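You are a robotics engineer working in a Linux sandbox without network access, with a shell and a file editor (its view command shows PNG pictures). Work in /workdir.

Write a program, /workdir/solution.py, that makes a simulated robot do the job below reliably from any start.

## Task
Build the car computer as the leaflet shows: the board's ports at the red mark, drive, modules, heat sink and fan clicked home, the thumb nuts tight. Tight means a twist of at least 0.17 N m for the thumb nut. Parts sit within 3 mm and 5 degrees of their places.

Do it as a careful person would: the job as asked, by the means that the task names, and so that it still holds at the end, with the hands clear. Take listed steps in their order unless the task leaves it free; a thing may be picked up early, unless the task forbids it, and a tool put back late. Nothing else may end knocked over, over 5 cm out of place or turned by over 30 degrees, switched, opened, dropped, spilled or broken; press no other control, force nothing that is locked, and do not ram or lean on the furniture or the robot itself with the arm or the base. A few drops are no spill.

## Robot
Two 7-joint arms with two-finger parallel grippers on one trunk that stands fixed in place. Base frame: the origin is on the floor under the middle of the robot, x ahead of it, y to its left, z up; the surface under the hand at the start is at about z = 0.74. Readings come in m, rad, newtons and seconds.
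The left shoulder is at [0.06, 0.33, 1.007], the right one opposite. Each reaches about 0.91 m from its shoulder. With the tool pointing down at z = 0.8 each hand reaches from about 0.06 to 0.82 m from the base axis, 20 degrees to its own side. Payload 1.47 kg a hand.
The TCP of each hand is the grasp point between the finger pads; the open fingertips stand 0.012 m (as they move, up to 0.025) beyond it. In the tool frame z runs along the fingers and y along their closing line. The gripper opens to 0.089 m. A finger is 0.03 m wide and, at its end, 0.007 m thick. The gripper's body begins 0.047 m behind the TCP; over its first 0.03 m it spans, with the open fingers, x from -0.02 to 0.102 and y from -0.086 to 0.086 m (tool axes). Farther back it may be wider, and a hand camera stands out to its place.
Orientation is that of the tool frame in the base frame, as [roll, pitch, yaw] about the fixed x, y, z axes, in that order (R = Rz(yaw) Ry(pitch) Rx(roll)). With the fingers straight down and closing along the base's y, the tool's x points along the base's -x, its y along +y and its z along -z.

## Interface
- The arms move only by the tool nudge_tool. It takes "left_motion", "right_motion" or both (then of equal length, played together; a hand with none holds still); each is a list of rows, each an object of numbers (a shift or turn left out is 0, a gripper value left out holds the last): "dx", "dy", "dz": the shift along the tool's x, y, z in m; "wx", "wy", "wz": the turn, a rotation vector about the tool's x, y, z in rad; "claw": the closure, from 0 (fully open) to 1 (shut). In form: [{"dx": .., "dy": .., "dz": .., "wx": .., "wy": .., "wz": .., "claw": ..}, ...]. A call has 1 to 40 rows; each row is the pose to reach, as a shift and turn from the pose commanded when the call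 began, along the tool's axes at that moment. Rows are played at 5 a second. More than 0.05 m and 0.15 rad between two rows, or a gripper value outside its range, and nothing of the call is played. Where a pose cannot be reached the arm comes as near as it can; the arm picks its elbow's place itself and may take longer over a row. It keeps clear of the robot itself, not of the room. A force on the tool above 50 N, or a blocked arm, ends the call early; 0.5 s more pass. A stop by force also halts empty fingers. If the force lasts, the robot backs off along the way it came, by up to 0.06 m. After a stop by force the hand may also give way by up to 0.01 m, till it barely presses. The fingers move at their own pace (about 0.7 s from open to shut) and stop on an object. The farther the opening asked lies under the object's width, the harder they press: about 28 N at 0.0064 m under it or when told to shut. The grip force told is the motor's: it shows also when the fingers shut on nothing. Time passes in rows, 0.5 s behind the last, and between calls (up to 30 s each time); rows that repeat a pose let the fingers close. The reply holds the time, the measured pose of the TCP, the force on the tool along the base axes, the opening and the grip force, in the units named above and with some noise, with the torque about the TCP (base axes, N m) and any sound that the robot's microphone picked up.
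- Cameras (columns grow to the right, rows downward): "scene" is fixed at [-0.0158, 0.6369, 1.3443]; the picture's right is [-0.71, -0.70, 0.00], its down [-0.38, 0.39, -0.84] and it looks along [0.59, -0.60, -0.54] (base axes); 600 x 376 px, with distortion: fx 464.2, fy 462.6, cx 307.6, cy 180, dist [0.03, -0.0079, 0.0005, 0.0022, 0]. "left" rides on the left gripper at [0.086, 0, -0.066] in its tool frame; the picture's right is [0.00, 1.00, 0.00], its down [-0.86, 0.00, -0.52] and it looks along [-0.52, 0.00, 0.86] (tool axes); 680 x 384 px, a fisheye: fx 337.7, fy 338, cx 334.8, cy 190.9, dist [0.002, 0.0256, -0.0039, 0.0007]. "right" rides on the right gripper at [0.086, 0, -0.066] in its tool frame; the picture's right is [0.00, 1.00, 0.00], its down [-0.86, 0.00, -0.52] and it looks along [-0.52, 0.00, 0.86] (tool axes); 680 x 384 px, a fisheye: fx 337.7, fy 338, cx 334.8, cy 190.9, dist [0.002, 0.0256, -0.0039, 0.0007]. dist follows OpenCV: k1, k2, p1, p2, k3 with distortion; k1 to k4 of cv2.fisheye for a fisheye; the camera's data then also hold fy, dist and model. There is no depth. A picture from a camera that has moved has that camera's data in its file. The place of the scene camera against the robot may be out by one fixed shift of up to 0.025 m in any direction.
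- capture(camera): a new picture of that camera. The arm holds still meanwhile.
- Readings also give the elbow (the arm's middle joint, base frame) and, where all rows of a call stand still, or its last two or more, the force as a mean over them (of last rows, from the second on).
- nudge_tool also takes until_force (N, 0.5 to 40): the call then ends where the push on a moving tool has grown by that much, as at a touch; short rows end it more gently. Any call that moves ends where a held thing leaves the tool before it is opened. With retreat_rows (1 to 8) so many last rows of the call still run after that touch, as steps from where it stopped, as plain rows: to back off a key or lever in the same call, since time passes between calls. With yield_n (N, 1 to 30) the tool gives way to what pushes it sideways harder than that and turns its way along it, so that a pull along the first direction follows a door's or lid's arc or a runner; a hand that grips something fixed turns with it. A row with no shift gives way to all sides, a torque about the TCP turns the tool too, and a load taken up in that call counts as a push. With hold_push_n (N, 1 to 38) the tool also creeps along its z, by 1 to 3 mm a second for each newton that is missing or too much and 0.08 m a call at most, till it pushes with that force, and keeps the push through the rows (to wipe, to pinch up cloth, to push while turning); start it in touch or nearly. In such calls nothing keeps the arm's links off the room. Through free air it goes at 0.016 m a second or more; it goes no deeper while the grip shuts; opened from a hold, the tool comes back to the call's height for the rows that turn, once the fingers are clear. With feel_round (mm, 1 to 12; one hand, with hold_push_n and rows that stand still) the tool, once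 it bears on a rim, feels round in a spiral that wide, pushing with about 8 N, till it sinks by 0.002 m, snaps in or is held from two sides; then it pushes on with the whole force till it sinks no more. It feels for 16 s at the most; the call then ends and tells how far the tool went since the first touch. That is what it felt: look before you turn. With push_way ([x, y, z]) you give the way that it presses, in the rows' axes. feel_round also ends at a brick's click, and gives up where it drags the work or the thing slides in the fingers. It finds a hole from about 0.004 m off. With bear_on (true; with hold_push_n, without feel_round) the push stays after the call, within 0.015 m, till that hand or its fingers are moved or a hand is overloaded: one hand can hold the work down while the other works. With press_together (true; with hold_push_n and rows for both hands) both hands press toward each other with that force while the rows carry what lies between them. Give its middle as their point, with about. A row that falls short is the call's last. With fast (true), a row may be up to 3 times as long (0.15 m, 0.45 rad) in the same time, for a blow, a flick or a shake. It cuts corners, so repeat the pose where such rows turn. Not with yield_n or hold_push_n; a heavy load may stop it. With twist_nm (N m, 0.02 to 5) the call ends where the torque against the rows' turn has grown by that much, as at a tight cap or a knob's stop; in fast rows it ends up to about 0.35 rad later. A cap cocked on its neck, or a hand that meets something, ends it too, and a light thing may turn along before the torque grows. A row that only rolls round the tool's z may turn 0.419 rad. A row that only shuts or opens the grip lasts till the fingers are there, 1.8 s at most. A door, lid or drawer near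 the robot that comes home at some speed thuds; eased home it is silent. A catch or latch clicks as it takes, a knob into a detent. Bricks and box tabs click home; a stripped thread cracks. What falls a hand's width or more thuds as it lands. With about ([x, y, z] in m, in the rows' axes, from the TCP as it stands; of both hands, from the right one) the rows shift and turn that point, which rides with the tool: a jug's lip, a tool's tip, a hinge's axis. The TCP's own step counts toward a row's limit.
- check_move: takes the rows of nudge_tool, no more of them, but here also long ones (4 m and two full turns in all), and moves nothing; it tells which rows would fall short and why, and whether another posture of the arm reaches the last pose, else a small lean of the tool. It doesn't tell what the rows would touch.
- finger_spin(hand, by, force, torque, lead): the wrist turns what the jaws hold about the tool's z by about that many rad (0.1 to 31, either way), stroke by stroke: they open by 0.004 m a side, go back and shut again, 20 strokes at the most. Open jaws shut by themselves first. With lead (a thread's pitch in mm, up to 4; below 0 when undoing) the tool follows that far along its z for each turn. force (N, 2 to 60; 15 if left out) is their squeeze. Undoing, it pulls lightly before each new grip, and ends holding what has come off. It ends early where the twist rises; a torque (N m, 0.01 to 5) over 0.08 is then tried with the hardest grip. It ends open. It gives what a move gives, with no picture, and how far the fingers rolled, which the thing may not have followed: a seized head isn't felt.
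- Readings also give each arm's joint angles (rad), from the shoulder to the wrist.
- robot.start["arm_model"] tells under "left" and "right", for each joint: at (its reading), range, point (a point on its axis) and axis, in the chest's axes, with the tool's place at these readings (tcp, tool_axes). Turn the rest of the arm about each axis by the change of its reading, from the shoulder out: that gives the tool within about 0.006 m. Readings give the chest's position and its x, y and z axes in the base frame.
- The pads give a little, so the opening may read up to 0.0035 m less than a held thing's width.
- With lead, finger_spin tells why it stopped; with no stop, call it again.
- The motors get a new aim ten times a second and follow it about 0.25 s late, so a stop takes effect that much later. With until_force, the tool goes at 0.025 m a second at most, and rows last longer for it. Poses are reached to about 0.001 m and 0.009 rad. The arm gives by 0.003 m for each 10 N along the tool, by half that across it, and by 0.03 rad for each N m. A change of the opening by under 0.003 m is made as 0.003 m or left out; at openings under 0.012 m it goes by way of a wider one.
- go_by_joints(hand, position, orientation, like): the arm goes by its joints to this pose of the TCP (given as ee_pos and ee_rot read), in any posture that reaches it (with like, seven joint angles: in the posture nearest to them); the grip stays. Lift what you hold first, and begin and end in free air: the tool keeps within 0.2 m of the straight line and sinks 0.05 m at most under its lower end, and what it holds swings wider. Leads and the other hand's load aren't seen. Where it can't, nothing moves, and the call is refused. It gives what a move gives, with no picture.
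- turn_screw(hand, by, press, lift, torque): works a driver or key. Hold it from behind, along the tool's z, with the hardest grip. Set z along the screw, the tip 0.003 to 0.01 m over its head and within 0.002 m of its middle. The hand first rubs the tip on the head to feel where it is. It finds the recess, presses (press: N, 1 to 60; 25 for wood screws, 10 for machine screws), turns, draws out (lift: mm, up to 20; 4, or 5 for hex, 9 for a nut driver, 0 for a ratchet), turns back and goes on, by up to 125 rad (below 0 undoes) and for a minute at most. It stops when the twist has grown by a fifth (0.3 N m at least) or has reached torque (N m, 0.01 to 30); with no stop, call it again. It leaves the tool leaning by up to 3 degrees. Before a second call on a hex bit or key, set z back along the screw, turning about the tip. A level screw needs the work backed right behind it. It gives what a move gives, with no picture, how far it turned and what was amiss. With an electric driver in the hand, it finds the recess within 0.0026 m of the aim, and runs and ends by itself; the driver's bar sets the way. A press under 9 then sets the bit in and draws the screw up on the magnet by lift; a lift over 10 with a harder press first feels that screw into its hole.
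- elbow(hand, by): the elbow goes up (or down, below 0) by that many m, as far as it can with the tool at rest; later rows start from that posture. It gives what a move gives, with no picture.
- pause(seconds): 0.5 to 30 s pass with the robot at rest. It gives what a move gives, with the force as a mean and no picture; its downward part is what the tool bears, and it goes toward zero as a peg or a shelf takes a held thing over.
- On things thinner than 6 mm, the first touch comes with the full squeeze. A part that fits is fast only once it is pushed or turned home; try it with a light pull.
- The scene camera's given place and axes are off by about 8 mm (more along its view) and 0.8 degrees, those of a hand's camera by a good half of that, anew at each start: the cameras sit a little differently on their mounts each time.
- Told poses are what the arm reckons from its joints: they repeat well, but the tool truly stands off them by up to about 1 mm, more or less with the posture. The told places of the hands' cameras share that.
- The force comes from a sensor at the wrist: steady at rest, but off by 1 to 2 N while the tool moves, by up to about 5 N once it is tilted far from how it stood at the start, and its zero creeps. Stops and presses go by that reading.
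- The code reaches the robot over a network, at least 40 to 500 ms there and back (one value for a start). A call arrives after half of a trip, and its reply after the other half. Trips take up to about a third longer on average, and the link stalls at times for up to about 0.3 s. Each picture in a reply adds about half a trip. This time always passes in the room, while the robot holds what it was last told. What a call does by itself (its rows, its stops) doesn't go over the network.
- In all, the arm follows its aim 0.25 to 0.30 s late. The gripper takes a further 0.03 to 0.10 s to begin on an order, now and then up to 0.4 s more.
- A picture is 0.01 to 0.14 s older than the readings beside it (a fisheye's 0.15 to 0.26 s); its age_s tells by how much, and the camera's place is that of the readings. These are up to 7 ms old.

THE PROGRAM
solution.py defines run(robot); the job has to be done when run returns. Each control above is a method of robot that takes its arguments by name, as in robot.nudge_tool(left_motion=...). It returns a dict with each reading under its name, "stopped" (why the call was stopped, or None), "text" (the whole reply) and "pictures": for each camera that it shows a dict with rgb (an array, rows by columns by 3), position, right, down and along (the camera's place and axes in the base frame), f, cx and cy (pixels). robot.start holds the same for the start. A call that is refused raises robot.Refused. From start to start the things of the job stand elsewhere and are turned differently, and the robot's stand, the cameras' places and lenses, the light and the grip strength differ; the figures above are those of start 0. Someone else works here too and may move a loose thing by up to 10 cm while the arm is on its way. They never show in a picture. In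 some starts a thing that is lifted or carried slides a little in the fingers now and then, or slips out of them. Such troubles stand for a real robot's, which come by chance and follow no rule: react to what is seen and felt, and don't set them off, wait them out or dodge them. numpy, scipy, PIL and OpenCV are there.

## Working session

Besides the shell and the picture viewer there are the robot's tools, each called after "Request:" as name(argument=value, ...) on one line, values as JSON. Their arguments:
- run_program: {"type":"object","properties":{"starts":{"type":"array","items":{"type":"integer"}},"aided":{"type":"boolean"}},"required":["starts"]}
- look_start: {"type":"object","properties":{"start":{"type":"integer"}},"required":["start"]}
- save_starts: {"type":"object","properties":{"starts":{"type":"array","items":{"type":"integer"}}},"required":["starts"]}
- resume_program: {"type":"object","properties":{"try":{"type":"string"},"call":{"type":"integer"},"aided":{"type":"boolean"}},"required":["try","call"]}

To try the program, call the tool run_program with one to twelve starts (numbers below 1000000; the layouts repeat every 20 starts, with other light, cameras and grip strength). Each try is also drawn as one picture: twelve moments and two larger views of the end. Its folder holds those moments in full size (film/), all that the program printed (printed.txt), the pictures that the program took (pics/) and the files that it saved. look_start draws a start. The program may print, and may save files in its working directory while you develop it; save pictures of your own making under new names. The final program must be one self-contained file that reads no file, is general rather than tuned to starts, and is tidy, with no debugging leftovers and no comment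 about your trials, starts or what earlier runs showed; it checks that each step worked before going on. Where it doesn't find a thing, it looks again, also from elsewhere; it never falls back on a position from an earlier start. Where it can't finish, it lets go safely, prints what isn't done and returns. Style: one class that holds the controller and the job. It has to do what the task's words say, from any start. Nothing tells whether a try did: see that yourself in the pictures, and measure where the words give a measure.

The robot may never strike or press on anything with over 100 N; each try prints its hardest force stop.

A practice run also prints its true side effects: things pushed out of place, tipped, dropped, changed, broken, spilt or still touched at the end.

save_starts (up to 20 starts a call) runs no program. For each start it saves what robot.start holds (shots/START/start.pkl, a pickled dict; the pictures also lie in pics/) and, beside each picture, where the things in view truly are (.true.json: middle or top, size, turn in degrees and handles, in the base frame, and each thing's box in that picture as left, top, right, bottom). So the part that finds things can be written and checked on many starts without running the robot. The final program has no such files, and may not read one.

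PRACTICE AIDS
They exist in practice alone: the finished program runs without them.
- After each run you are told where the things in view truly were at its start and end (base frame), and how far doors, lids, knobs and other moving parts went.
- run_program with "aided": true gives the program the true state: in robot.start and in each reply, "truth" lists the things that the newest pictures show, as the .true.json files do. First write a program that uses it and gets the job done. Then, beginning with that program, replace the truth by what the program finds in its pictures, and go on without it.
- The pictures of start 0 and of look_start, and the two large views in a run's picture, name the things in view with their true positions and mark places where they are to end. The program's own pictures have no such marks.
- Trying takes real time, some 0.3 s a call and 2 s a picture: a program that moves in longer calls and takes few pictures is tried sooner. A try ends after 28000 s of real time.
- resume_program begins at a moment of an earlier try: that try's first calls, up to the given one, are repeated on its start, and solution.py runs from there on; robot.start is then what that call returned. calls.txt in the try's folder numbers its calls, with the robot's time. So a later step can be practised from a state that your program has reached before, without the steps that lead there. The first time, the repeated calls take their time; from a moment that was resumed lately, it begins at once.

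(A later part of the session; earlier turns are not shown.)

View /workdir/pics/z0.png

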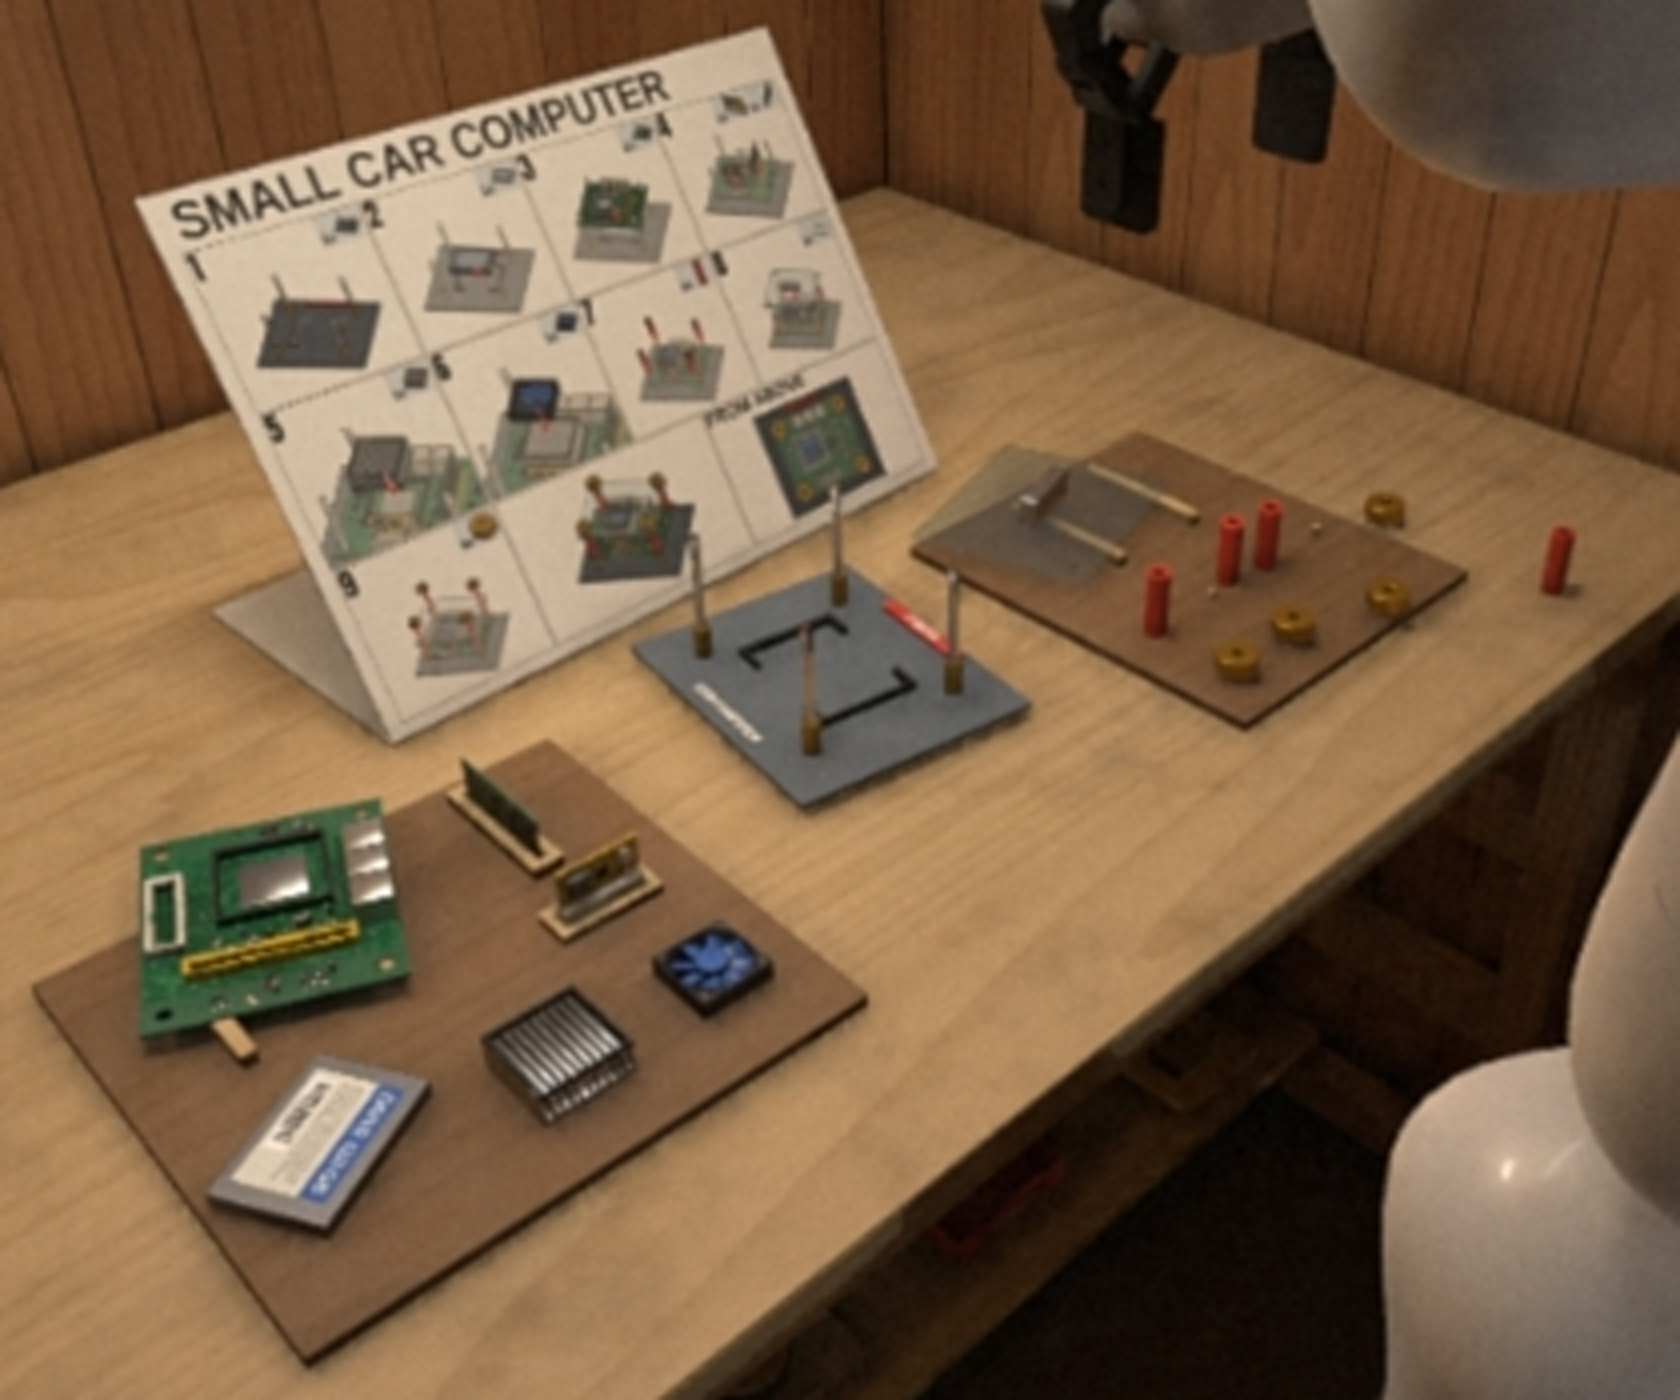

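View /workdir/pics/mont0.png

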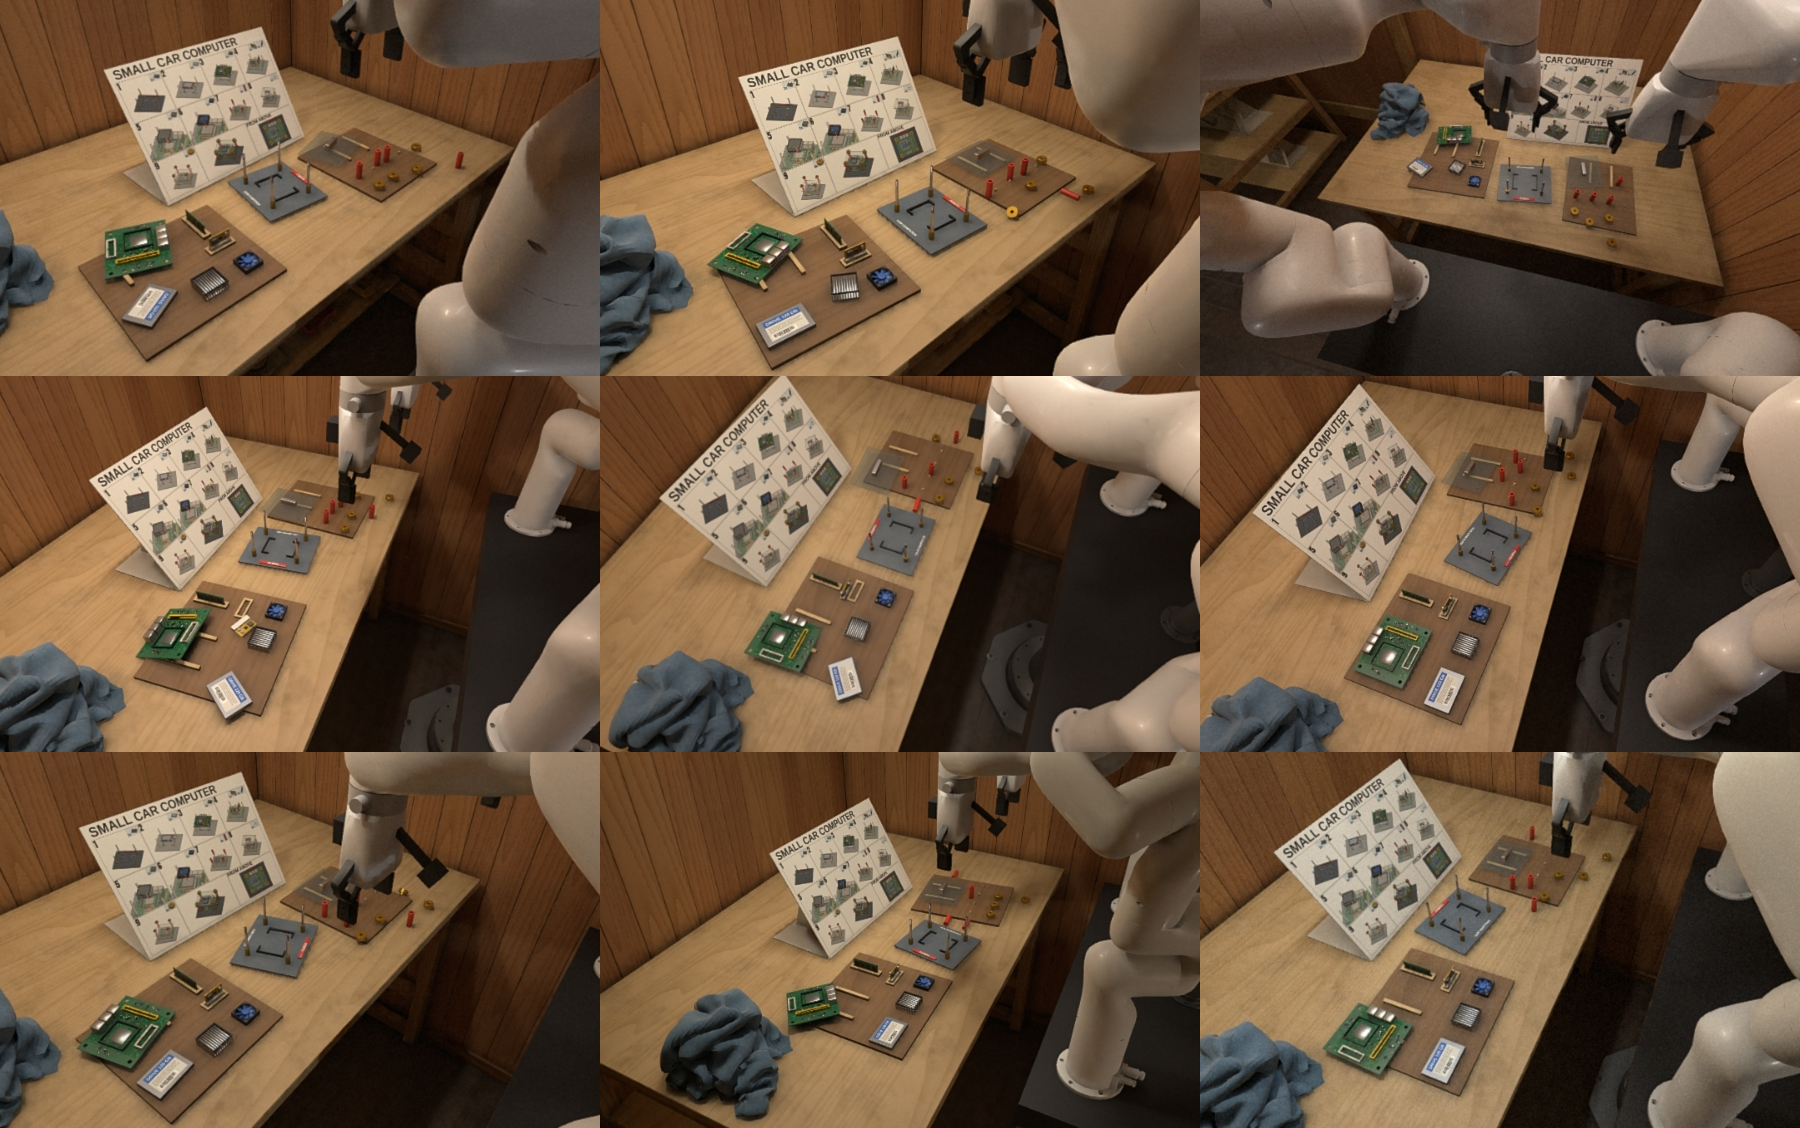

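```bash
cd /workdir; python3 -c "
import json,pickle
for i in range(20):
    d=pickle.load(open(f'shots/{i}/start.pkl','rb'))
    T={}
    for c in ['scene','left','right']:
        for t in json.load(open(f'shots/{i}/pics/000_{c}.true.json'))['things']:
            T[(t['name'],tuple(t['centre']))]=t
    print('---',i,d['left_ee_pos'],d['left_ee_rot'],d['right_ee_pos'],d['right_ee_rot'],d['chest position'],len(T))
    for k,t in sorted(T.items()):
        print('  ',t['name'][:9],*t['centre'],'y',int(t['yaw']),'t',t['tilt'],*t['foot_top_z'],{a:b for a,b in t.items() if a not in('name','centre','size','yaw','tilt','foot_top_z','box')} or '')
"
```

```text
--- 0 [0.3816, 0.0873, 1.112] [3.141, 0.0, -3.142] [0.3891, -0.2503, 1.1114] [3.141, -0.002, 3.142] [-0.0001, 0.0001, 1.0069] 16
   clear cov 0.658 -0.142 0.768 y 108 t 0 0.757 0.779 
   computer  0.633 0.064 0.784 y 172 t 0 0.74 0.828 
   cooling f 0.491 0.26 0.754 y -92 t 0 0.748 0.76 
   disk driv 0.525 0.433 0.753 y 118 t 0 0.748 0.757 
   heat sink 0.494 0.34 0.757 y -92 t 0 0.748 0.766 
   main boar 0.662 0.381 0.766 y 155 t 0 0.757 0.775 
   memory mo 0.641 0.269 0.763 y -92 t 0 0.748 0.778 
   power mod 0.564 0.267 0.764 y -92 t 0 0.748 0.781 
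   red space 0.398 -0.31 0.761 y -142 t 0 0.74 0.782 
   red space 0.53 -0.201 0.769 y -90 t 0 0.748 0.79 
   red space 0.53 -0.097 0.769 y -90 t 0 0.748 0.79 
   red space 0.535 -0.171 0.769 y -104 t 0 0.748 0.79 
   thumb nut 0.45 -0.211 0.755 y -146 t 0 0.748 0.763 
   thumb nut 0.472 -0.149 0.755 y -90 t 0 0.748 0.763 
   thumb nut 0.472 -0.097 0.755 y -90 t 0 0.748 0.763 
   thumb nut 0.517 -0.309 0.747 y -94 t 0 0.74 0.755 
--- 1 [0.3769, 0.107, 1.1124] [3.141, -0.002, -3.14] [0.4348, -0.2262, 1.0266] [3.141, 0.0, -3.14] [0.0002, 0.0001, 1.0071] 16
   clear cov 0.635 -0.225 0.768 y -90 t 0 0.757 0.779 
   computer  0.562 0.027 0.784 y 175 t 0 0.74 0.828 
   cooling f 0.49 0.222 0.754 y -98 t 0 0.748 0.76 
   disk driv 0.513 0.398 0.753 y -98 t 0 0.748 0.757 
   heat sink 0.515 0.283 0.757 y 57 t 0 0.748 0.766 
   main boar 0.696 0.349 0.766 y 112 t 0 0.757 0.775 
   memory mo 0.64 0.217 0.763 y -98 t 0 0.748 0.778 
   power mod 0.563 0.222 0.764 y -98 t 0 0.748 0.781 
   red space 0.411 -0.261 0.746 y -89 t 90 0.737 0.756 
   red space 0.527 -0.118 0.769 y 170 t 0 0.748 0.79 
   red space 0.53 -0.251 0.769 y -90 t 0 0.748 0.79 
   red space 0.537 -0.207 0.769 y 77 t 0 0.748 0.79 
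   thumb nut 0.393 -0.303 0.747 y 156 t 0 0.74 0.755 
   thumb nut 0.452 -0.107 0.751 y 133 t 44 0.733 0.768 
   thumb nut 0.483 -0.212 0.755 y 88 t 0 0.748 0.763 
   thumb nut 0.531 -0.327 0.755 y -3 t 0 0.748 0.763 
--- 2 [0.377, 0.1068, 1.093] [3.142, 0.0, -3.14] [0.3593, -0.1552, 1.0853] [-3.14, 0.0, -3.14] [0.0001, -0.0001, 1.0071] 16
   clear cov 0.536 -0.114 0.765 y -170 t 7 0.746 0.785 
   computer  0.451 0.075 0.784 y 99 t 0 0.74 0.828 
   cooling f 0.414 0.244 0.754 y -87 t 0 0.748 0.76 
   disk driv 0.43 0.453 0.753 y -112 t 0 0.748 0.757 
   heat sink 0.455 0.321 0.757 y -104 t 0 0.748 0.766 
   main boar 0.61 0.385 0.762 y 109 t 11 0.74 0.784 
   memory mo 0.563 0.266 0.763 y -87 t 0 0.748 0.778 
   power mod 0.487 0.257 0.764 y -87 t 0 0.748 0.781 
   red space 0.43 -0.201 0.769 y -90 t 0 0.748 0.79 
   red space 0.43 -0.149 0.769 y -90 t 0 0.748 0.79 
   red space 0.43 -0.097 0.769 y -90 t 0 0.748 0.79 
   red space 0.509 -0.231 0.769 y -52 t 0 0.748 0.79 
   thumb nut 0.299 -0.211 0.747 y -32 t 0 0.74 0.755 
   thumb nut 0.346 -0.144 0.755 y 17 t 0 0.748 0.763 
   thumb nut 0.372 -0.201 0.755 y -90 t 0 0.748 0.763 
   thumb nut 0.372 -0.097 0.755 y -90 t 0 0.748 0.763 
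--- 3 [0.4503, 0.1064, 1.0221] [-3.142, 0.0, -3.142] [0.4464, -0.2524, 1.0059] [3.141, 0.0, -3.14] [0.0001, -0.0, 1.0071] 16
   clear cov 0.709 -0.133 0.767 y -3 t 7 0.748 0.785 
   computer  0.65 0.045 0.784 y 9 t 0 0.74 0.828 
   cooling f 0.563 0.249 0.754 y -84 t 0 0.748 0.76 
   disk driv 0.555 0.457 0.753 y 149 t 0 0.748 0.757 
   heat sink 0.555 0.328 0.757 y -84 t 0 0.748 0.766 
   main boar 0.732 0.382 0.766 y -83 t 17 0.74 0.792 
   memory mo 0.71 0.278 0.763 y -84 t 0 0.748 0.778 
   power mod 0.608 0.31 0.753 y -108 t 91 0.748 0.758 
   red space 0.473 -0.187 0.761 y -100 t 0 0.74 0.782 
   red space 0.57 -0.196 0.769 y 146 t 0 0.748 0.79 
   red space 0.581 -0.156 0.769 y -90 t 0 0.748 0.79 
   red space 0.581 -0.104 0.769 y -90 t 0 0.748 0.79 
   thumb nut 0.448 -0.298 0.747 y 115 t 0 0.74 0.755 
   thumb nut 0.521 -0.09 0.755 y 25 t 0 0.748 0.763 
   thumb nut 0.523 -0.156 0.755 y -90 t 0 0.748 0.763 
   thumb nut 0.541 -0.26 0.755 y -104 t 0 0.748 0.763 
--- 4 [0.3879, 0.0547, 1.1009] [-3.142, 0.0, 3.141] [0.3464, -0.1827, 1.1117] [-3.142, 0.0, 3.142] [0.0001, 0.0, 1.0072] 16
   clear cov 0.724 -0.16 0.765 y 91 t 7 0.745 0.784 
   computer  0.586 0.026 0.784 y -89 t 0 0.74 0.828 
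   cooling f 0.545 0.195 0.754 y -90 t 0 0.748 0.76 
   disk driv 0.551 0.399 0.753 y -49 t 0 0.748 0.757 
   heat sink 0.572 0.291 0.757 y 5 t 0 0.748 0.766 
   main boar 0.711 0.372 0.767 y -176 t 10 0.748 0.786 
   memory mo 0.695 0.21 0.763 y -90 t 0 0.748 0.778 
   power mod 0.638 0.215 0.764 y -89 t 0 0.748 0.781 
   red space 0.556 -0.363 0.761 y 54 t 0 0.74 0.782 
   red space 0.577 -0.093 0.746 y -174 t 90 0.737 0.756 
   red space 0.579 -0.209 0.769 y 105 t 0 0.748 0.79 
   red space 0.631 -0.137 0.769 y -175 t 0 0.748 0.79 
   thumb nut 0.456 -0.27 0.747 y 154 t 0 0.74 0.755 
   thumb nut 0.522 -0.199 0.755 y -90 t 0 0.748 0.763 
   thumb nut 0.526 -0.128 0.755 y 138 t 0 0.748 0.763 
   thumb nut 0.614 -0.349 0.747 y -125 t 0 0.74 0.755 
--- 5 [0.3817, 0.0864, 1.1085] [3.142, 0.002, -3.14] [0.4471, -0.2227, 1.0112] [-3.141, 0.0, -3.14] [0.0001, 0.0001, 1.0069] 16
   clear cov 0.662 -0.154 0.768 y 85 t 0 0.757 0.779 
   computer  0.532 0.073 0.784 y 78 t 0 0.74 0.828 
   cooling f 0.489 0.26 0.754 y -94 t 0 0.748 0.76 
   disk driv 0.501 0.438 0.753 y -94 t 0 0.748 0.757 
   heat sink 0.494 0.34 0.757 y -94 t 0 0.748 0.766 
   main boar 0.633 0.391 0.766 y -94 t 0 0.757 0.775 
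   memory mo 0.64 0.265 0.763 y -94 t 0 0.748 0.778 
   power mod 0.563 0.265 0.764 y -94 t 0 0.748 0.781 
   red space 0.516 -0.076 0.769 y 127 t 0 0.748 0.79 
   red space 0.53 -0.201 0.769 y -90 t 0 0.748 0.79 
   red space 0.554 -0.238 0.769 y -165 t 0 0.748 0.79 
   red space 0.568 -0.155 0.769 y 28 t 0 0.748 0.79 
   thumb nut 0.387 -0.225 0.747 y 64 t 0 0.74 0.755 
   thumb nut 0.409 -0.307 0.747 y -62 t 0 0.74 0.755 
   thumb nut 0.445 -0.068 0.755 y 118 t 0 0.748 0.763 
   thumb nut 0.472 -0.149 0.755 y -90 t 0 0.748 0.763 
--- 6 [0.4391, 0.1464, 1.0303] [3.142, 0.0, -3.14] [0.3956, -0.24, 1.0848] [3.141, 0.0, -3.14] [-0.0, -0.0001, 1.007] 16
   clear cov 0.735 -0.175 0.768 y -90 t 0 0.757 0.779 
   computer  0.697 0.066 0.784 y 112 t 0 0.74 0.828 
   cooling f 0.602 0.26 0.754 y -89 t 0 0.748 0.76 
   disk driv 0.614 0.437 0.753 y -83 t 0 0.748 0.757 
   heat sink 0.601 0.34 0.757 y -89 t 0 0.748 0.766 
   main boar 0.737 0.422 0.766 y -72 t 0 0.757 0.775 
   memory mo 0.752 0.278 0.763 y -89 t 0 0.748 0.778 
   power mod 0.675 0.272 0.764 y -89 t 0 0.748 0.781 
   red space 0.499 -0.19 0.761 y -39 t 0 0.74 0.782 
   red space 0.609 -0.086 0.769 y -96 t 0 0.748 0.79 
   red space 0.637 -0.168 0.769 y -24 t 0 0.748 0.79 
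   red space 0.672 -0.083 0.769 y -62 t 0 0.748 0.79 
   thumb nut 0.497 -0.286 0.747 y 174 t 0 0.74 0.755 
   thumb nut 0.556 -0.15 0.755 y -107 t 0 0.748 0.763 
   thumb nut 0.556 -0.066 0.755 y 92 t 0 0.748 0.763 
   thumb nut 0.573 -0.293 0.751 y 12 t 47 0.734 0.767 
--- 7 [0.4399, 0.1441, 1.0505] [-3.14, 0.0, -3.14] [0.4239, -0.1856, 1.0516] [-3.141, 0.0, -3.14] [0.0, 0.0001, 1.007] 16
   clear cov 0.586 -0.164 0.768 y -84 t 0 0.757 0.779 
   computer  0.498 0.073 0.784 y -8 t 0 0.74 0.828 
   cooling f 0.459 0.243 0.754 y -90 t 0 0.748 0.76 
   disk driv 0.458 0.421 0.753 y -90 t 0 0.748 0.757 
   heat sink 0.458 0.323 0.757 y -90 t 0 0.748 0.766 
   main boar 0.657 0.419 0.763 y 130 t 10 0.74 0.787 
   memory mo 0.609 0.259 0.763 y -90 t 0 0.748 0.778 
   power mod 0.532 0.254 0.764 y -90 t 0 0.748 0.781 
   red space 0.463 -0.042 0.746 y -173 t 90 0.737 0.756 
   red space 0.501 -0.178 0.769 y 89 t 0 0.748 0.79 
   red space 0.518 -0.039 0.746 y -171 t 90 0.737 0.756 
   red space 0.601 -0.294 0.746 y -173 t 90 0.737 0.756 
   thumb nut 0.352 -0.235 0.747 y 93 t 0 0.74 0.755 
   thumb nut 0.415 -0.105 0.755 y -84 t 0 0.748 0.763 
   thumb nut 0.421 -0.157 0.755 y -84 t 0 0.748 0.763 
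   thumb nut 0.427 -0.208 0.755 y -84 t 0 0.748 0.763 
--- 8 [0.3746, 0.1135, 1.0966] [3.14, 0.0, 3.138] [0.4967, -0.3091, 1.0171] [3.14, 0.003, -3.14] [-0.0001, 0.0002, 1.007] 16
   clear cov 0.635 -0.175 0.768 y -90 t 0 0.757 0.779 
   computer  0.642 0.078 0.784 y -96 t 0 0.74 0.828 
   cooling f 0.495 0.241 0.754 y -87 t 0 0.748 0.76 
   disk driv 0.486 0.419 0.753 y -87 t 0 0.748 0.757 
   heat sink 0.491 0.321 0.757 y -87 t 0 0.748 0.766 
   main boar 0.643 0.439 0.766 y -179 t 0 0.757 0.775 
   memory mo 0.644 0.264 0.763 y -87 t 0 0.748 0.778 
   power mod 0.567 0.255 0.764 y -87 t 0 0.748 0.781 
   red space 0.491 -0.029 0.761 y -90 t 0 0.74 0.782 
   red space 0.53 -0.097 0.769 y -90 t 0 0.748 0.79 
   red space 0.571 -0.075 0.769 y -85 t 0 0.748 0.79 
   red space 0.615 -0.308 0.761 y 112 t 0 0.74 0.782 
   thumb nut 0.384 -0.302 0.747 y -126 t 0 0.74 0.755 
   thumb nut 0.418 -0.197 0.747 y -82 t 0 0.74 0.755 
   thumb nut 0.477 -0.166 0.755 y -104 t 0 0.748 0.763 
   thumb nut 0.48 -0.071 0.755 y 127 t 0 0.748 0.763 
--- 9 [0.3869, 0.0559, 1.1068] [-3.14, 0.0, 3.138] [0.3898, -0.2488, 1.1078] [3.14, -0.002, -3.142] [-0.0001, 0.0001, 1.0069] 16
   clear cov 0.697 -0.243 0.768 y -121 t 0 0.757 0.779 
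   computer  0.634 -0.033 0.784 y -84 t 0 0.74 0.828 
   cooling f 0.552 0.154 0.754 y -93 t 0 0.748 0.76 
   disk driv 0.561 0.332 0.753 y -93 t 0 0.748 0.757 
   heat sink 0.556 0.234 0.757 y -93 t 0 0.748 0.766 
   main boar 0.74 0.276 0.766 y -76 t 13 0.74 0.791 
   memory mo 0.702 0.161 0.763 y -93 t 0 0.748 0.778 
   power mod 0.625 0.16 0.764 y -93 t 0 0.748 0.781 
   red space 0.577 -0.229 0.769 y 132 t 0 0.748 0.79 
   red space 0.579 -0.413 0.746 y 178 t 90 0.737 0.756 
   red space 0.584 -0.3 0.769 y -92 t 0 0.748 0.79 
   red space 0.586 -0.176 0.769 y -126 t 0 0.748 0.79 
   thumb nut 0.437 -0.289 0.747 y -49 t 0 0.74 0.755 
   thumb nut 0.457 -0.359 0.747 y -149 t 0 0.74 0.755 
   thumb nut 0.505 -0.278 0.755 y -2 t 0 0.748 0.763 
   thumb nut 0.51 -0.175 0.755 y -173 t 0 0.748 0.763 
--- 10 [0.4348, 0.1587, 1.0198] [-3.142, -0.002, -3.14] [0.3566, -0.1622, 1.1037] [3.141, 0.0, 3.141] [-0.0, -0.0001, 1.0071] 16
   clear cov 0.607 -0.098 0.764 y -6 t 7 0.745 0.784 
   computer  0.482 0.092 0.784 y -169 t 0 0.74 0.828 
   cooling f 0.473 0.262 0.754 y -144 t 0 0.748 0.76 
   disk driv 0.475 0.423 0.753 y -40 t 0 0.748 0.757 
   heat sink 0.45 0.34 0.757 y -90 t 0 0.748 0.766 
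   main boar 0.622 0.419 0.768 y -114 t 14 0.74 0.796 
   memory mo 0.6 0.275 0.763 y -90 t 0 0.748 0.778 
   power mod 0.523 0.27 0.764 y -90 t 0 0.748 0.781 
   red space 0.463 -0.277 0.769 y 58 t 0 0.748 0.79 
   red space 0.464 -0.042 0.746 y 3 t 90 0.737 0.756 
   red space 0.479 -0.125 0.769 y -42 t 0 0.748 0.79 
   red space 0.483 -0.199 0.769 y -88 t 0 0.748 0.79 
   thumb nut 0.345 -0.266 0.747 y -97 t 0 0.74 0.755 
   thumb nut 0.38 -0.077 0.751 y -115 t 47 0.732 0.769 
   thumb nut 0.385 -0.208 0.75 y -14 t 43 0.734 0.766 
   thumb nut 0.423 -0.149 0.755 y -88 t 0 0.748 0.763 
--- 11 [0.4503, 0.1077, 1.0201] [3.141, 0.0, -3.141] [0.3384, -0.1965, 1.1141] [3.14, 0.0, 3.142] [-0.0, 0.0001, 1.007] 16
   clear cov 0.532 -0.144 0.768 y -167 t 0 0.757 0.779 
   computer  0.535 0.065 0.784 y 110 t 0 0.74 0.828 
   cooling f 0.395 0.245 0.754 y -90 t 0 0.748 0.76 
   disk driv 0.446 0.442 0.753 y -111 t 0 0.748 0.757 
   heat sink 0.395 0.325 0.757 y -90 t 0 0.748 0.766 
   main boar 0.573 0.374 0.767 y -91 t 19 0.74 0.794 
   memory mo 0.545 0.26 0.763 y -90 t 0 0.748 0.778 
   power mod 0.468 0.255 0.764 y -90 t 0 0.748 0.781 
   red space 0.309 -0.231 0.761 y 74 t 0 0.74 0.782 
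   red space 0.418 -0.181 0.769 y -143 t 0 0.748 0.79 
   red space 0.431 -0.15 0.769 y -90 t 0 0.748 0.79 
   red space 0.431 -0.098 0.769 y -90 t 0 0.748 0.79 
   thumb nut 0.292 -0.288 0.747 y -43 t 0 0.74 0.755 
   thumb nut 0.372 -0.077 0.755 y 157 t 0 0.748 0.763 
   thumb nut 0.373 -0.15 0.755 y -90 t 0 0.748 0.763 
   thumb nut 0.422 -0.227 0.755 y 148 t 0 0.748 0.763 
--- 12 [0.4589, 0.0614, 0.9852] [-3.142, 0.0, 3.142] [0.3993, -0.2343, 1.08] [-3.142, 0.0, -3.141] [-0.0, -0.0001, 1.007] 16
   clear cov 0.566 -0.222 0.768 y -88 t 0 0.757 0.779 
   computer  0.43 0.026 0.784 y -9 t 0 0.74 0.828 
   cooling f 0.395 0.195 0.754 y -90 t 0 0.748 0.76 
   disk driv 0.395 0.373 0.753 y -90 t 0 0.748 0.757 
   heat sink 0.395 0.275 0.757 y -90 t 0 0.748 0.766 
   main boar 0.551 0.358 0.766 y -66 t 0 0.757 0.775 
   memory mo 0.545 0.21 0.763 y -90 t 0 0.748 0.778 
   power mod 0.451 0.225 0.764 y 92 t 0 0.748 0.781 
   red space 0.441 -0.239 0.769 y -92 t 0 0.748 0.79 
   red space 0.443 -0.187 0.769 y -92 t 0 0.748 0.79 
   red space 0.47 -0.154 0.769 y -163 t 0 0.748 0.79 
   red space 0.548 -0.316 0.769 y -13 t 0 0.748 0.79 
   thumb nut 0.31 -0.329 0.747 y 68 t 0 0.74 0.755 
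   thumb nut 0.366 -0.244 0.755 y -66 t 0 0.748 0.763 
   thumb nut 0.385 -0.185 0.755 y -92 t 0 0.748 0.763 
   thumb nut 0.387 -0.133 0.755 y -92 t 0 0.748 0.763 
--- 13 [0.443, 0.1353, 1.0593] [3.141, 0.0, -3.14] [0.3649, -0.2852, 1.1141] [-3.142, 0.0, 3.141] [0.0, 0.0001, 1.007] 16
   clear cov 0.622 -0.218 0.768 y -86 t 0 0.757 0.779 
   computer  0.505 0.039 0.784 y -168 t 0 0.74 0.828 
   cooling f 0.467 0.203 0.754 y -160 t 0 0.748 0.76 
   disk driv 0.443 0.38 0.753 y -91 t 0 0.748 0.757 
   heat sink 0.44 0.282 0.757 y -91 t 0 0.748 0.766 
   main boar 0.592 0.355 0.766 y -35 t 0 0.757 0.775 
   memory mo 0.589 0.214 0.763 y -91 t 0 0.748 0.778 
   power mod 0.512 0.21 0.764 y -91 t 0 0.748 0.781 
   red space 0.456 -0.28 0.769 y -138 t 0 0.748 0.79 
   red space 0.514 -0.237 0.769 y 54 t 0 0.748 0.79 
   red space 0.526 -0.206 0.769 y 77 t 0 0.748 0.79 
   red space 0.575 -0.121 0.769 y 166 t 0 0.748 0.79 
   thumb nut 0.333 -0.356 0.747 y -42 t 0 0.74 0.755 
   thumb nut 0.344 -0.237 0.747 y 66 t 0 0.74 0.755 
   thumb nut 0.376 -0.187 0.752 y 90 t 90 0.737 0.767 
   thumb nut 0.401 -0.117 0.755 y 38 t 0 0.748 0.763 
--- 14 [0.3798, 0.0945, 1.0626] [3.142, 0.0, -3.141] [0.3461, -0.1834, 1.1119] [3.141, 0.0, 3.14] [0.0001, -0.0001, 1.007] 16
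   clear cov 0.697 -0.188 0.768 y -10 t 0 0.757 0.779 
   computer  0.652 0.019 0.784 y -95 t 0 0.74 0.828 
   cooling f 0.545 0.195 0.754 y -90 t 0 0.748 0.76 
   disk driv 0.545 0.373 0.753 y -90 t 0 0.748 0.757 
   heat sink 0.545 0.275 0.757 y -90 t 0 0.748 0.766 
   main boar 0.718 0.372 0.766 y 144 t 0 0.757 0.775 
   memory mo 0.695 0.21 0.763 y -90 t 0 0.748 0.778 
   power mod 0.625 0.255 0.753 y -18 t 91 0.748 0.758 
   red space 0.46 -0.314 0.746 y -77 t 90 0.737 0.756 
   red space 0.569 -0.088 0.746 y -16 t 90 0.737 0.756 
   red space 0.57 -0.232 0.769 y 29 t 0 0.748 0.79 
   red space 0.58 -0.199 0.769 y -90 t 0 0.748 0.79 
   thumb nut 0.446 -0.275 0.747 y -97 t 0 0.74 0.755 
   thumb nut 0.481 -0.129 0.75 y 161 t 43 0.734 0.766 
   thumb nut 0.522 -0.199 0.755 y -90 t 0 0.748 0.763 
   thumb nut 0.546 -0.28 0.755 y -178 t 0 0.748 0.763 
--- 15 [0.4632, -0.005, 1.0447] [-3.14, 0.002, 3.141] [0.4384, -0.3736, 1.0833] [3.142, 0.0, -3.141] [-0.0, 0.0001, 1.0069] 16
   clear cov 0.585 -0.275 0.768 y -90 t 0 0.757 0.779 
   computer  0.475 -0.039 0.784 y -161 t 0 0.74 0.828 
   cooling f 0.457 0.155 0.754 y 171 t 0 0.748 0.76 
   disk driv 0.481 0.316 0.753 y 7 t 0 0.748 0.757 
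   heat sink 0.439 0.232 0.757 y -89 t 0 0.748 0.766 
   main boar 0.63 0.288 0.764 y -1 t 13 0.74 0.787 
   memory mo 0.591 0.171 0.763 y -89 t 0 0.748 0.778 
   power mod 0.536 0.205 0.753 y 118 t 91 0.748 0.758 
   red space 0.48 -0.197 0.769 y -90 t 0 0.748 0.79 
   red space 0.495 -0.252 0.769 y 18 t 0 0.748 0.79 
   red space 0.541 -0.173 0.769 y -146 t 0 0.748 0.79 
   red space 0.573 -0.407 0.761 y -39 t 0 0.74 0.782 
   thumb nut 0.343 -0.31 0.747 y 128 t 0 0.74 0.755 
   thumb nut 0.381 -0.22 0.749 y -2 t 11 0.739 0.759 
   thumb nut 0.395 -0.356 0.755 y 52 t 0 0.748 0.763 
   thumb nut 0.414 -0.173 0.755 y -2 t 0 0.748 0.763 
--- 16 [0.4294, 0.1723, 1.038] [3.141, 0.0, -3.142] [0.4471, -0.2553, 1.0174] [-3.14, 0.0, -3.14] [0.0001, -0.0, 1.0069] 16
   clear cov 0.751 -0.184 0.768 y -70 t 0 0.757 0.779 
   computer  0.679 0.066 0.784 y -170 t 0 0.74 0.828 
   cooling f 0.612 0.246 0.754 y -89 t 0 0.748 0.76 
   disk driv 0.635 0.438 0.753 y 75 t 0 0.748 0.757 
   heat sink 0.611 0.326 0.757 y -89 t 0 0.748 0.766 
   main boar 0.745 0.388 0.766 y -89 t 0 0.757 0.775 
   memory mo 0.762 0.263 0.763 y -89 t 0 0.748 0.778 
   power mod 0.685 0.257 0.764 y -89 t 0 0.748 0.781 
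   red space 0.503 -0.264 0.761 y -51 t 0 0.74 0.782 
   red space 0.608 -0.055 0.761 y 3 t 0 0.74 0.782 
   red space 0.618 -0.163 0.769 y -174 t 0 0.748 0.79 
   red space 0.696 -0.057 0.761 y 28 t 0 0.74 0.782 
   thumb nut 0.484 -0.188 0.747 y 69 t 0 0.74 0.755 
   thumb nut 0.532 -0.183 0.749 y 7 t 12 0.739 0.759 
   thumb nut 0.558 -0.128 0.755 y 1 t 0 0.748 0.763 
   thumb nut 0.645 -0.238 0.755 y -2 t 0 0.748 0.763 
--- 17 [0.4248, 0.1848, 1.0394] [3.142, 0.002, -3.14] [0.4048, -0.2241, 1.0579] [3.141, 0.0, 3.142] [0.0002, 0.0001, 1.007] 16
   clear cov 0.685 -0.175 0.768 y -90 t 0 0.757 0.779 
   computer  0.589 0.075 0.784 y 177 t 0 0.74 0.828 
   cooling f 0.544 0.264 0.754 y -95 t 0 0.748 0.76 
   disk driv 0.604 0.427 0.753 y -83 t 0 0.748 0.757 
   heat sink 0.609 0.338 0.757 y 83 t 0 0.748 0.766 
   main boar 0.749 0.415 0.764 y 156 t 12 0.74 0.788 
   memory mo 0.695 0.265 0.763 y -95 t 0 0.748 0.778 
   power mod 0.618 0.267 0.764 y -95 t 0 0.748 0.781 
   red space 0.501 -0.235 0.769 y 12 t 0 0.748 0.79 
   red space 0.58 -0.201 0.769 y -90 t 0 0.748 0.79 
   red space 0.585 -0.07 0.769 y 179 t 0 0.748 0.79 
   red space 0.646 -0.07 0.769 y -112 t 0 0.748 0.79 
   thumb nut 0.44 -0.228 0.747 y -111 t 0 0.74 0.755 
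   thumb nut 0.498 -0.144 0.755 y -89 t 0 0.748 0.763 
   thumb nut 0.522 -0.201 0.755 y -90 t 0 0.748 0.763 
   thumb nut 0.522 -0.097 0.755 y -90 t 0 0.748 0.763 
--- 18 [0.3715, 0.1238, 1.1114] [-3.142, 0.0, 3.141] [0.4623, -0.2672, 1.0141] [-3.141, 0.0, -3.14] [-0.0, -0.0001, 1.0069] 16
   clear cov 0.594 -0.126 0.767 y -7 t 7 0.748 0.786 
   computer  0.6 0.082 0.784 y -83 t 0 0.74 0.828 
   cooling f 0.443 0.253 0.754 y -89 t 0 0.748 0.76 
   disk driv 0.464 0.427 0.753 y -178 t 0 0.748 0.757 
   heat sink 0.442 0.333 0.757 y -89 t 0 0.748 0.766 
   main boar 0.615 0.447 0.764 y -8 t 11 0.742 0.785 
   memory mo 0.593 0.27 0.763 y -89 t 0 0.748 0.778 
   power mod 0.516 0.264 0.764 y -89 t 0 0.748 0.781 
   red space 0.371 -0.258 0.761 y 11 t 0 0.74 0.782 
   red space 0.463 -0.108 0.769 y -148 t 0 0.748 0.79 
   red space 0.483 -0.071 0.769 y -173 t 0 0.748 0.79 
   red space 0.487 -0.162 0.769 y 66 t 0 0.748 0.79 
   thumb nut 0.355 -0.305 0.747 y -115 t 0 0.74 0.755 
   thumb nut 0.422 -0.149 0.755 y -90 t 0 0.748 0.763 
   thumb nut 0.422 -0.097 0.755 y -90 t 0 0.748 0.763 
   thumb nut 0.493 -0.24 0.755 y 28 t 0 0.748 0.763 
--- 19 [0.4434, 0.131, 1.0166] [3.142, -0.002, -3.141] [0.4215, -0.1914, 1.0347] [-3.14, -0.002, 3.141] [-0.0001, -0.0001, 1.0069] 16
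   clear cov 0.53 -0.183 0.768 y -93 t 0 0.757 0.779 
   computer  0.492 0.052 0.784 y -92 t 0 0.74 0.828 
   cooling f 0.395 0.245 0.754 y -90 t 0 0.748 0.76 
   disk driv 0.415 0.424 0.753 y 103 t 0 0.748 0.757 
   heat sink 0.386 0.308 0.757 y 97 t 0 0.748 0.766 
   main boar 0.566 0.426 0.766 y 38 t 11 0.741 0.791 
   memory mo 0.545 0.26 0.763 y -90 t 0 0.748 0.778 
   power mod 0.468 0.255 0.764 y -90 t 0 0.748 0.781 
   red space 0.287 -0.226 0.761 y 130 t 0 0.74 0.782 
   red space 0.407 -0.11 0.769 y -67 t 0 0.748 0.79 
   red space 0.448 -0.146 0.769 y 47 t 0 0.748 0.79 
   red space 0.454 -0.077 0.769 y 13 t 0 0.748 0.79 
   thumb nut 0.347 -0.291 0.751 y 170 t 47 0.735 0.767 
   thumb nut 0.368 -0.149 0.755 y -93 t 0 0.748 0.763 
   thumb nut 0.371 -0.097 0.755 y -93 t 0 0.748 0.763 
   thumb nut 0.384 -0.196 0.755 y -93 t 0 0.748 0.763 
```

```bash
cd /workdir; mkdir -p dev; cat > dev/base0.py <<'EOF'
import time, pickle, json
import numpy as np
import cv2
from scipy.spatial.transform import Rotation as Rot

def down(yaw=0.0, pitch=0.0):
    """fingers down; yaw 0: camera on robot's side. pitch>0: fingers lean ahead"""
    R0 = np.diag([-1.0, 1.0, -1.0])
    return Rot.from_euler('z', yaw).as_matrix() @ Rot.from_euler('y', -pitch).as_matrix() @ R0

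class Arm:
    def __init__(s, robot):
        s.r = robot; s.last = robot.start
        s.cmd = {h: s.pose(h) for h in ('left', 'right')}
    def pose(s, h):
        return np.array(s.last[h + '_ee_pos']), Rot.from_euler('xyz', s.last[h + '_ee_rot']).as_matrix()
    def move(s, h, p, R=None, claw=None, step=0.04, rstep=0.14, hold=1, **kw):
        while True:
            p0, R0 = s.cmd[h]
            if R is None: R = R0
            d = R0.T @ (np.array(p) - p0); w = Rot.from_matrix(R0.T @ R).as_rotvec()
            n = max(1, int(np.ceil(max(np.linalg.norm(d) / step, np.linalg.norm(w) / rstep))))
            m = min(n, 38)
            rows = []
            for i in list(range(1, m + 1)) + [m] * hold:
                a = i / n
                row = dict(zip(('dx', 'dy', 'dz', 'wx', 'wy', 'wz'), map(float, np.r_[d * a, w * a])))
                if claw is not None: row['claw'] = claw
                rows.append(row)
            s.last = s.r.nudge_tool(**{h + '_motion': rows}, **kw)
            s.cmd[h] = (p0 + R0 @ d * m / n, R0 @ Rot.from_rotvec(w * m / n).as_matrix())
            if s.last['stopped']:
                print('STOP', s.last['text']); s.cmd[h] = s.pose(h); return s.last
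            if m == n: return s.last
    def look(s, h, target, dist, yaw=0, pitch=0):
        R = down(yaw, pitch)
        al = R @ np.array([-0.5186, 0, 0.855])
        p = np.array(target) - al * dist - R @ np.array([0.086, 0, -0.066])
        s.move(h, p, R)
        e = np.linalg.norm(s.pose(h)[0] - p)
        r = s.r.capture(camera=h)
        print('look', h, np.round(p, 3), 'err', round(e, 4), r['clock'])
        return r
EOF
cat dev/base0.py > solution.py; cat >> solution.py <<'EOF'
def run(robot):
    a = Arm(robot)
    print(robot.start.get('truth'))
    t=time.time()
    r=a.move('left',[0.45,0.1,1.0]); print(time.time()-t, r['text'], list(r), list(r['pictures']))
    t=time.time()
    r=robot.capture(camera='left'); print(time.time()-t, r['text'], list(r), list(r['pictures']))
    a.look('left',[0.85,0.07,0.85],0.30,0,0.4)
    a.look('left',[0.85,0.15,0.88],0.20,0,0.4)
    a.look('left',[0.85,0.0,0.88],0.20,0,0.4)
    a.look('left',[0.81,0.0,0.81],0.19,0,0.4)
    a.look('left',[0.81,0.15,0.81],0.19,0,0.4)
    a.look('left',[0.633,0.064,0.75],0.25,0,-0.3)
    a.look('left',[0.662,0.381,0.76],0.18,0,-0.3)
    a.look('left',[0.662,0.381,0.76],0.18,1.0,0)
    a.look('left',[0.60,0.267,0.76],0.17,1.0,0)
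    a.look('left',[0.60,0.267,0.76],0.17,0,0)
    a.look('left',[0.49,0.30,0.76],0.17,0,0)
    a.look('left',[0.525,0.433,0.76],0.17,0,0)
    a.look('right',[0.658,-0.142,0.76],0.18,0,0)
    a.look('right',[0.658,-0.142,0.76],0.18,0,-0.4)
    a.look('right',[0.5,-0.16,0.76],0.18,0,0)
    a.look('right',[0.5,-0.2,0.76],0.18,0,0.5)
EOF
```

```text
(no output)
```

Request:
run_program(starts=[0], aided=true)

```text
start 0: the program crashed; ended at 4 s after 4 calls; force stops 0; side effects: none; picture: runs/002_start0/film.png
truly, at the start (base frame, m): computer chassis middle [0.633, 0.064, 0.784], turned 172.0 degrees; main board middle [0.662, 0.381, 0.766], turned 155.0 degrees; clear cover middle [0.658, -0.142, 0.768], turned 108.0 degrees; red spacer middle [0.53, -0.097, 0.769], turned -90.0 degrees; red spacer middle [0.535, -0.171, 0.769], turned -104.0 degrees; red spacer middle [0.53, -0.201, 0.769], turned -90.0 degrees; red spacer middle [0.398, -0.31, 0.761], turned -142.0 degrees; disk drive middle [0.525, 0.433, 0.753], turned 118.0 degrees; heat sink middle [0.494, 0.34, 0.757], turned -92.0 degrees; cooling fan middle [0.491, 0.26, 0.754], turned -92.0 degrees; memory module middle [0.641, 0.269, 0.763], turned -92.0 degrees; power module middle [0.564, 0.267, 0.764], turned -92.0 degrees; thumb nut middle [0.472, -0.097, 0.755], turned -90.0 degrees; thumb nut middle [0.472, -0.149, 0.755], turned -90.0 degrees; thumb nut middle [0.45, -0.211, 0.755], turned -146.0 degrees; thumb nut middle [0.517, -0.309, 0.747], turned -94.0 degrees
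truly, at the end (base frame, m): computer chassis middle [0.633, 0.064, 0.784], turned 172.0 degrees; main board middle [0.662, 0.381, 0.766], turned 155.0 degrees; clear cover middle [0.658, -0.142, 0.768], turned 108.0 degrees; red spacer middle [0.53, -0.097, 0.769], turned -90.0 degrees; red spacer middle [0.535, -0.171, 0.769], turned -104.0 degrees; red spacer middle [0.53, -0.201, 0.769], turned -90.0 degrees; red spacer middle [0.398, -0.31, 0.761], turned -142.0 degrees; disk drive middle [0.525, 0.433, 0.753], turned 118.0 degrees; heat sink middle [0.494, 0.34, 0.757], turned -92.0 degrees; cooling fan middle [0.491, 0.26, 0.754], turned -92.0 degrees; memory module middle [0.641, 0.269, 0.763], turned -92.0 degrees; power module middle [0.564, 0.267, 0.764], turned -92.0 degrees; thumb nut middle [0.472, -0.097, 0.755], turned -90.0 degrees; thumb nut middle [0.472, -0.149, 0.755], turned -90.0 degrees; thumb nut middle [0.45, -0.211, 0.755], turned -146.0 degrees; thumb nut middle [0.517, -0.309, 0.747], turned -94.0 degrees
'yaw': -92.0, 'tilt': 0, 'foot_top_z': [0.748, 0.781]}, {'name': 'thumb nut', 'centre': [0.472, -0.097, 0.755], 'size': [0.025, 0.025, 0.015], 'yaw': -90.0, 'tilt': 0, 'foot_top_z': [0.748, 0.763]}, {'name': 'thumb nut', 'centre': [0.472, -0.149, 0.755], 'size': [0.025, 0.025, 0.015], 'yaw': -90.0, 'tilt': 0, 'foot_top_z': [0.748, 0.763]}, {'name': 'thumb nut', 'centre': [0.45, -0.211, 0.755], 'size': [0.025, 0.025, 0.015], 'yaw': -146.0, 'tilt': 0, 'foot_top_z': [0.748, 0.763]}, {'name': 'thumb nut', 'centre': [0.517, -0.309, 0.747], 'size': [0.025, 0.025, 0.015], 'yaw': -94.0, 'tilt': 0, 'foot_top_z': [0.74, 0.755]}]
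2.059446096420288 clock: 1.6
left_ee_pos: [0.4503, 0.1007, 1.0]
left_ee_rot: [3.141, 0.0, -3.142]
left_force: [0.1, -0.3, 0.4]
left_moment: [0.04, 0.02, 0.0]
left_gripper_width: 0.0888
left_gripper_force: 0.2
left_joint angles: [0.682, -0.077, -0.145, 2.03, -0.012, 1.187, -2.601]
left_elbow: [0.088, 0.317, 1.3031]
right_ee_pos: [0.3891, -0.2503, 1.1114]
right_ee_rot: [3.141, 0.0, 3.142]
right_force: [-0.1, 0.2, -0.1]
right_moment: [-0.03, -0.01, 0.0]
right_gripper_width: 0.0888
right_gripper_force: 0.0
right_joint angles: [0.548, -0.473, -0.229, 2.061, -0.103, 1.543, -2.794]
right_elbow: [-0.0091, -0.3859, 1.2909]
left joints allow a turn about the tool's z of: [0.349, -5.585]
chest position: [-0.0001, 0.0001, 1.0069]
chest axes: [[1.0, 0.0, 0.0], [0.0, 1.0, 0.0], [0.0, 0.0, 1.0]] ['stopped', 'text', 'clock', 'left_ee_pos', 'left_ee_rot', 'left_force', 'left_moment', 'left_gripper_width', 'left_gripper_force', 'left_joint angles', 'left_elbow', 'right_ee_pos', 'right_ee_rot', 'right_force', 'right_moment', 'right_gripper_width', 'right_gripper_force', 'right_joint angles', 'right_elbow', "left joints allow a turn about the tool's z of", 'chest position', 'chest axes', 'truth', 'pictures'] []
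1.6366512775421143 taken ['stopped', 'text', 'taken', 'truth', 'pictures'] ['left']
Traceback (most recent call last):
  File "solution.py", line 51, in run
    a.look('left',[0.85,0.07,0.85],0.30,0,0.4)
    ~~~~~~^^^^^^^^^^^^^^^^^^^^^^^^^^^^^^^^^^^^
  File "solution.py", line 42, in look
    print('look', h, np.round(p, 3), 'err', round(e, 4), r['clock'])
                                                         ~^^^^^^^^^
KeyError: 'clock'
```

```bash
cd /workdir; sed -i "s/, r\['clock'\])/, s.last['clock'], s.last[h+'_joint angles'])/" dev/base0.py solution.py; sed -i "s/    print(robot.start.get('truth'))//" solution.py; ls runs/002_start0 runs/002_start0/*/ | head -40; cat runs/002_start0/calls.txt | cut -c1-200
```

```text
runs/002_start0:
calls.txt
film
film.png
pics
printed.txt
solution.py

runs/002_start0/film/:
00_0s.png
01_0s.png
02_0s.png
03_0s.png
04_0s.png
05_0s.png
06_4s.png
07_4s.png
08_4s.png
09_4s.png
10_4s.png
11_4s.png

runs/002_start0/pics/:
000_left.json
000_left.png
000_right.json
000_right.png
000_scene.json
000_scene.png
002_left.json
002_left.png
004_left.json
004_left.png
1 1.6 s nudge_tool
2 1.6 s capture
3 4.0 s nudge_tool
4 4.0 s capture
```

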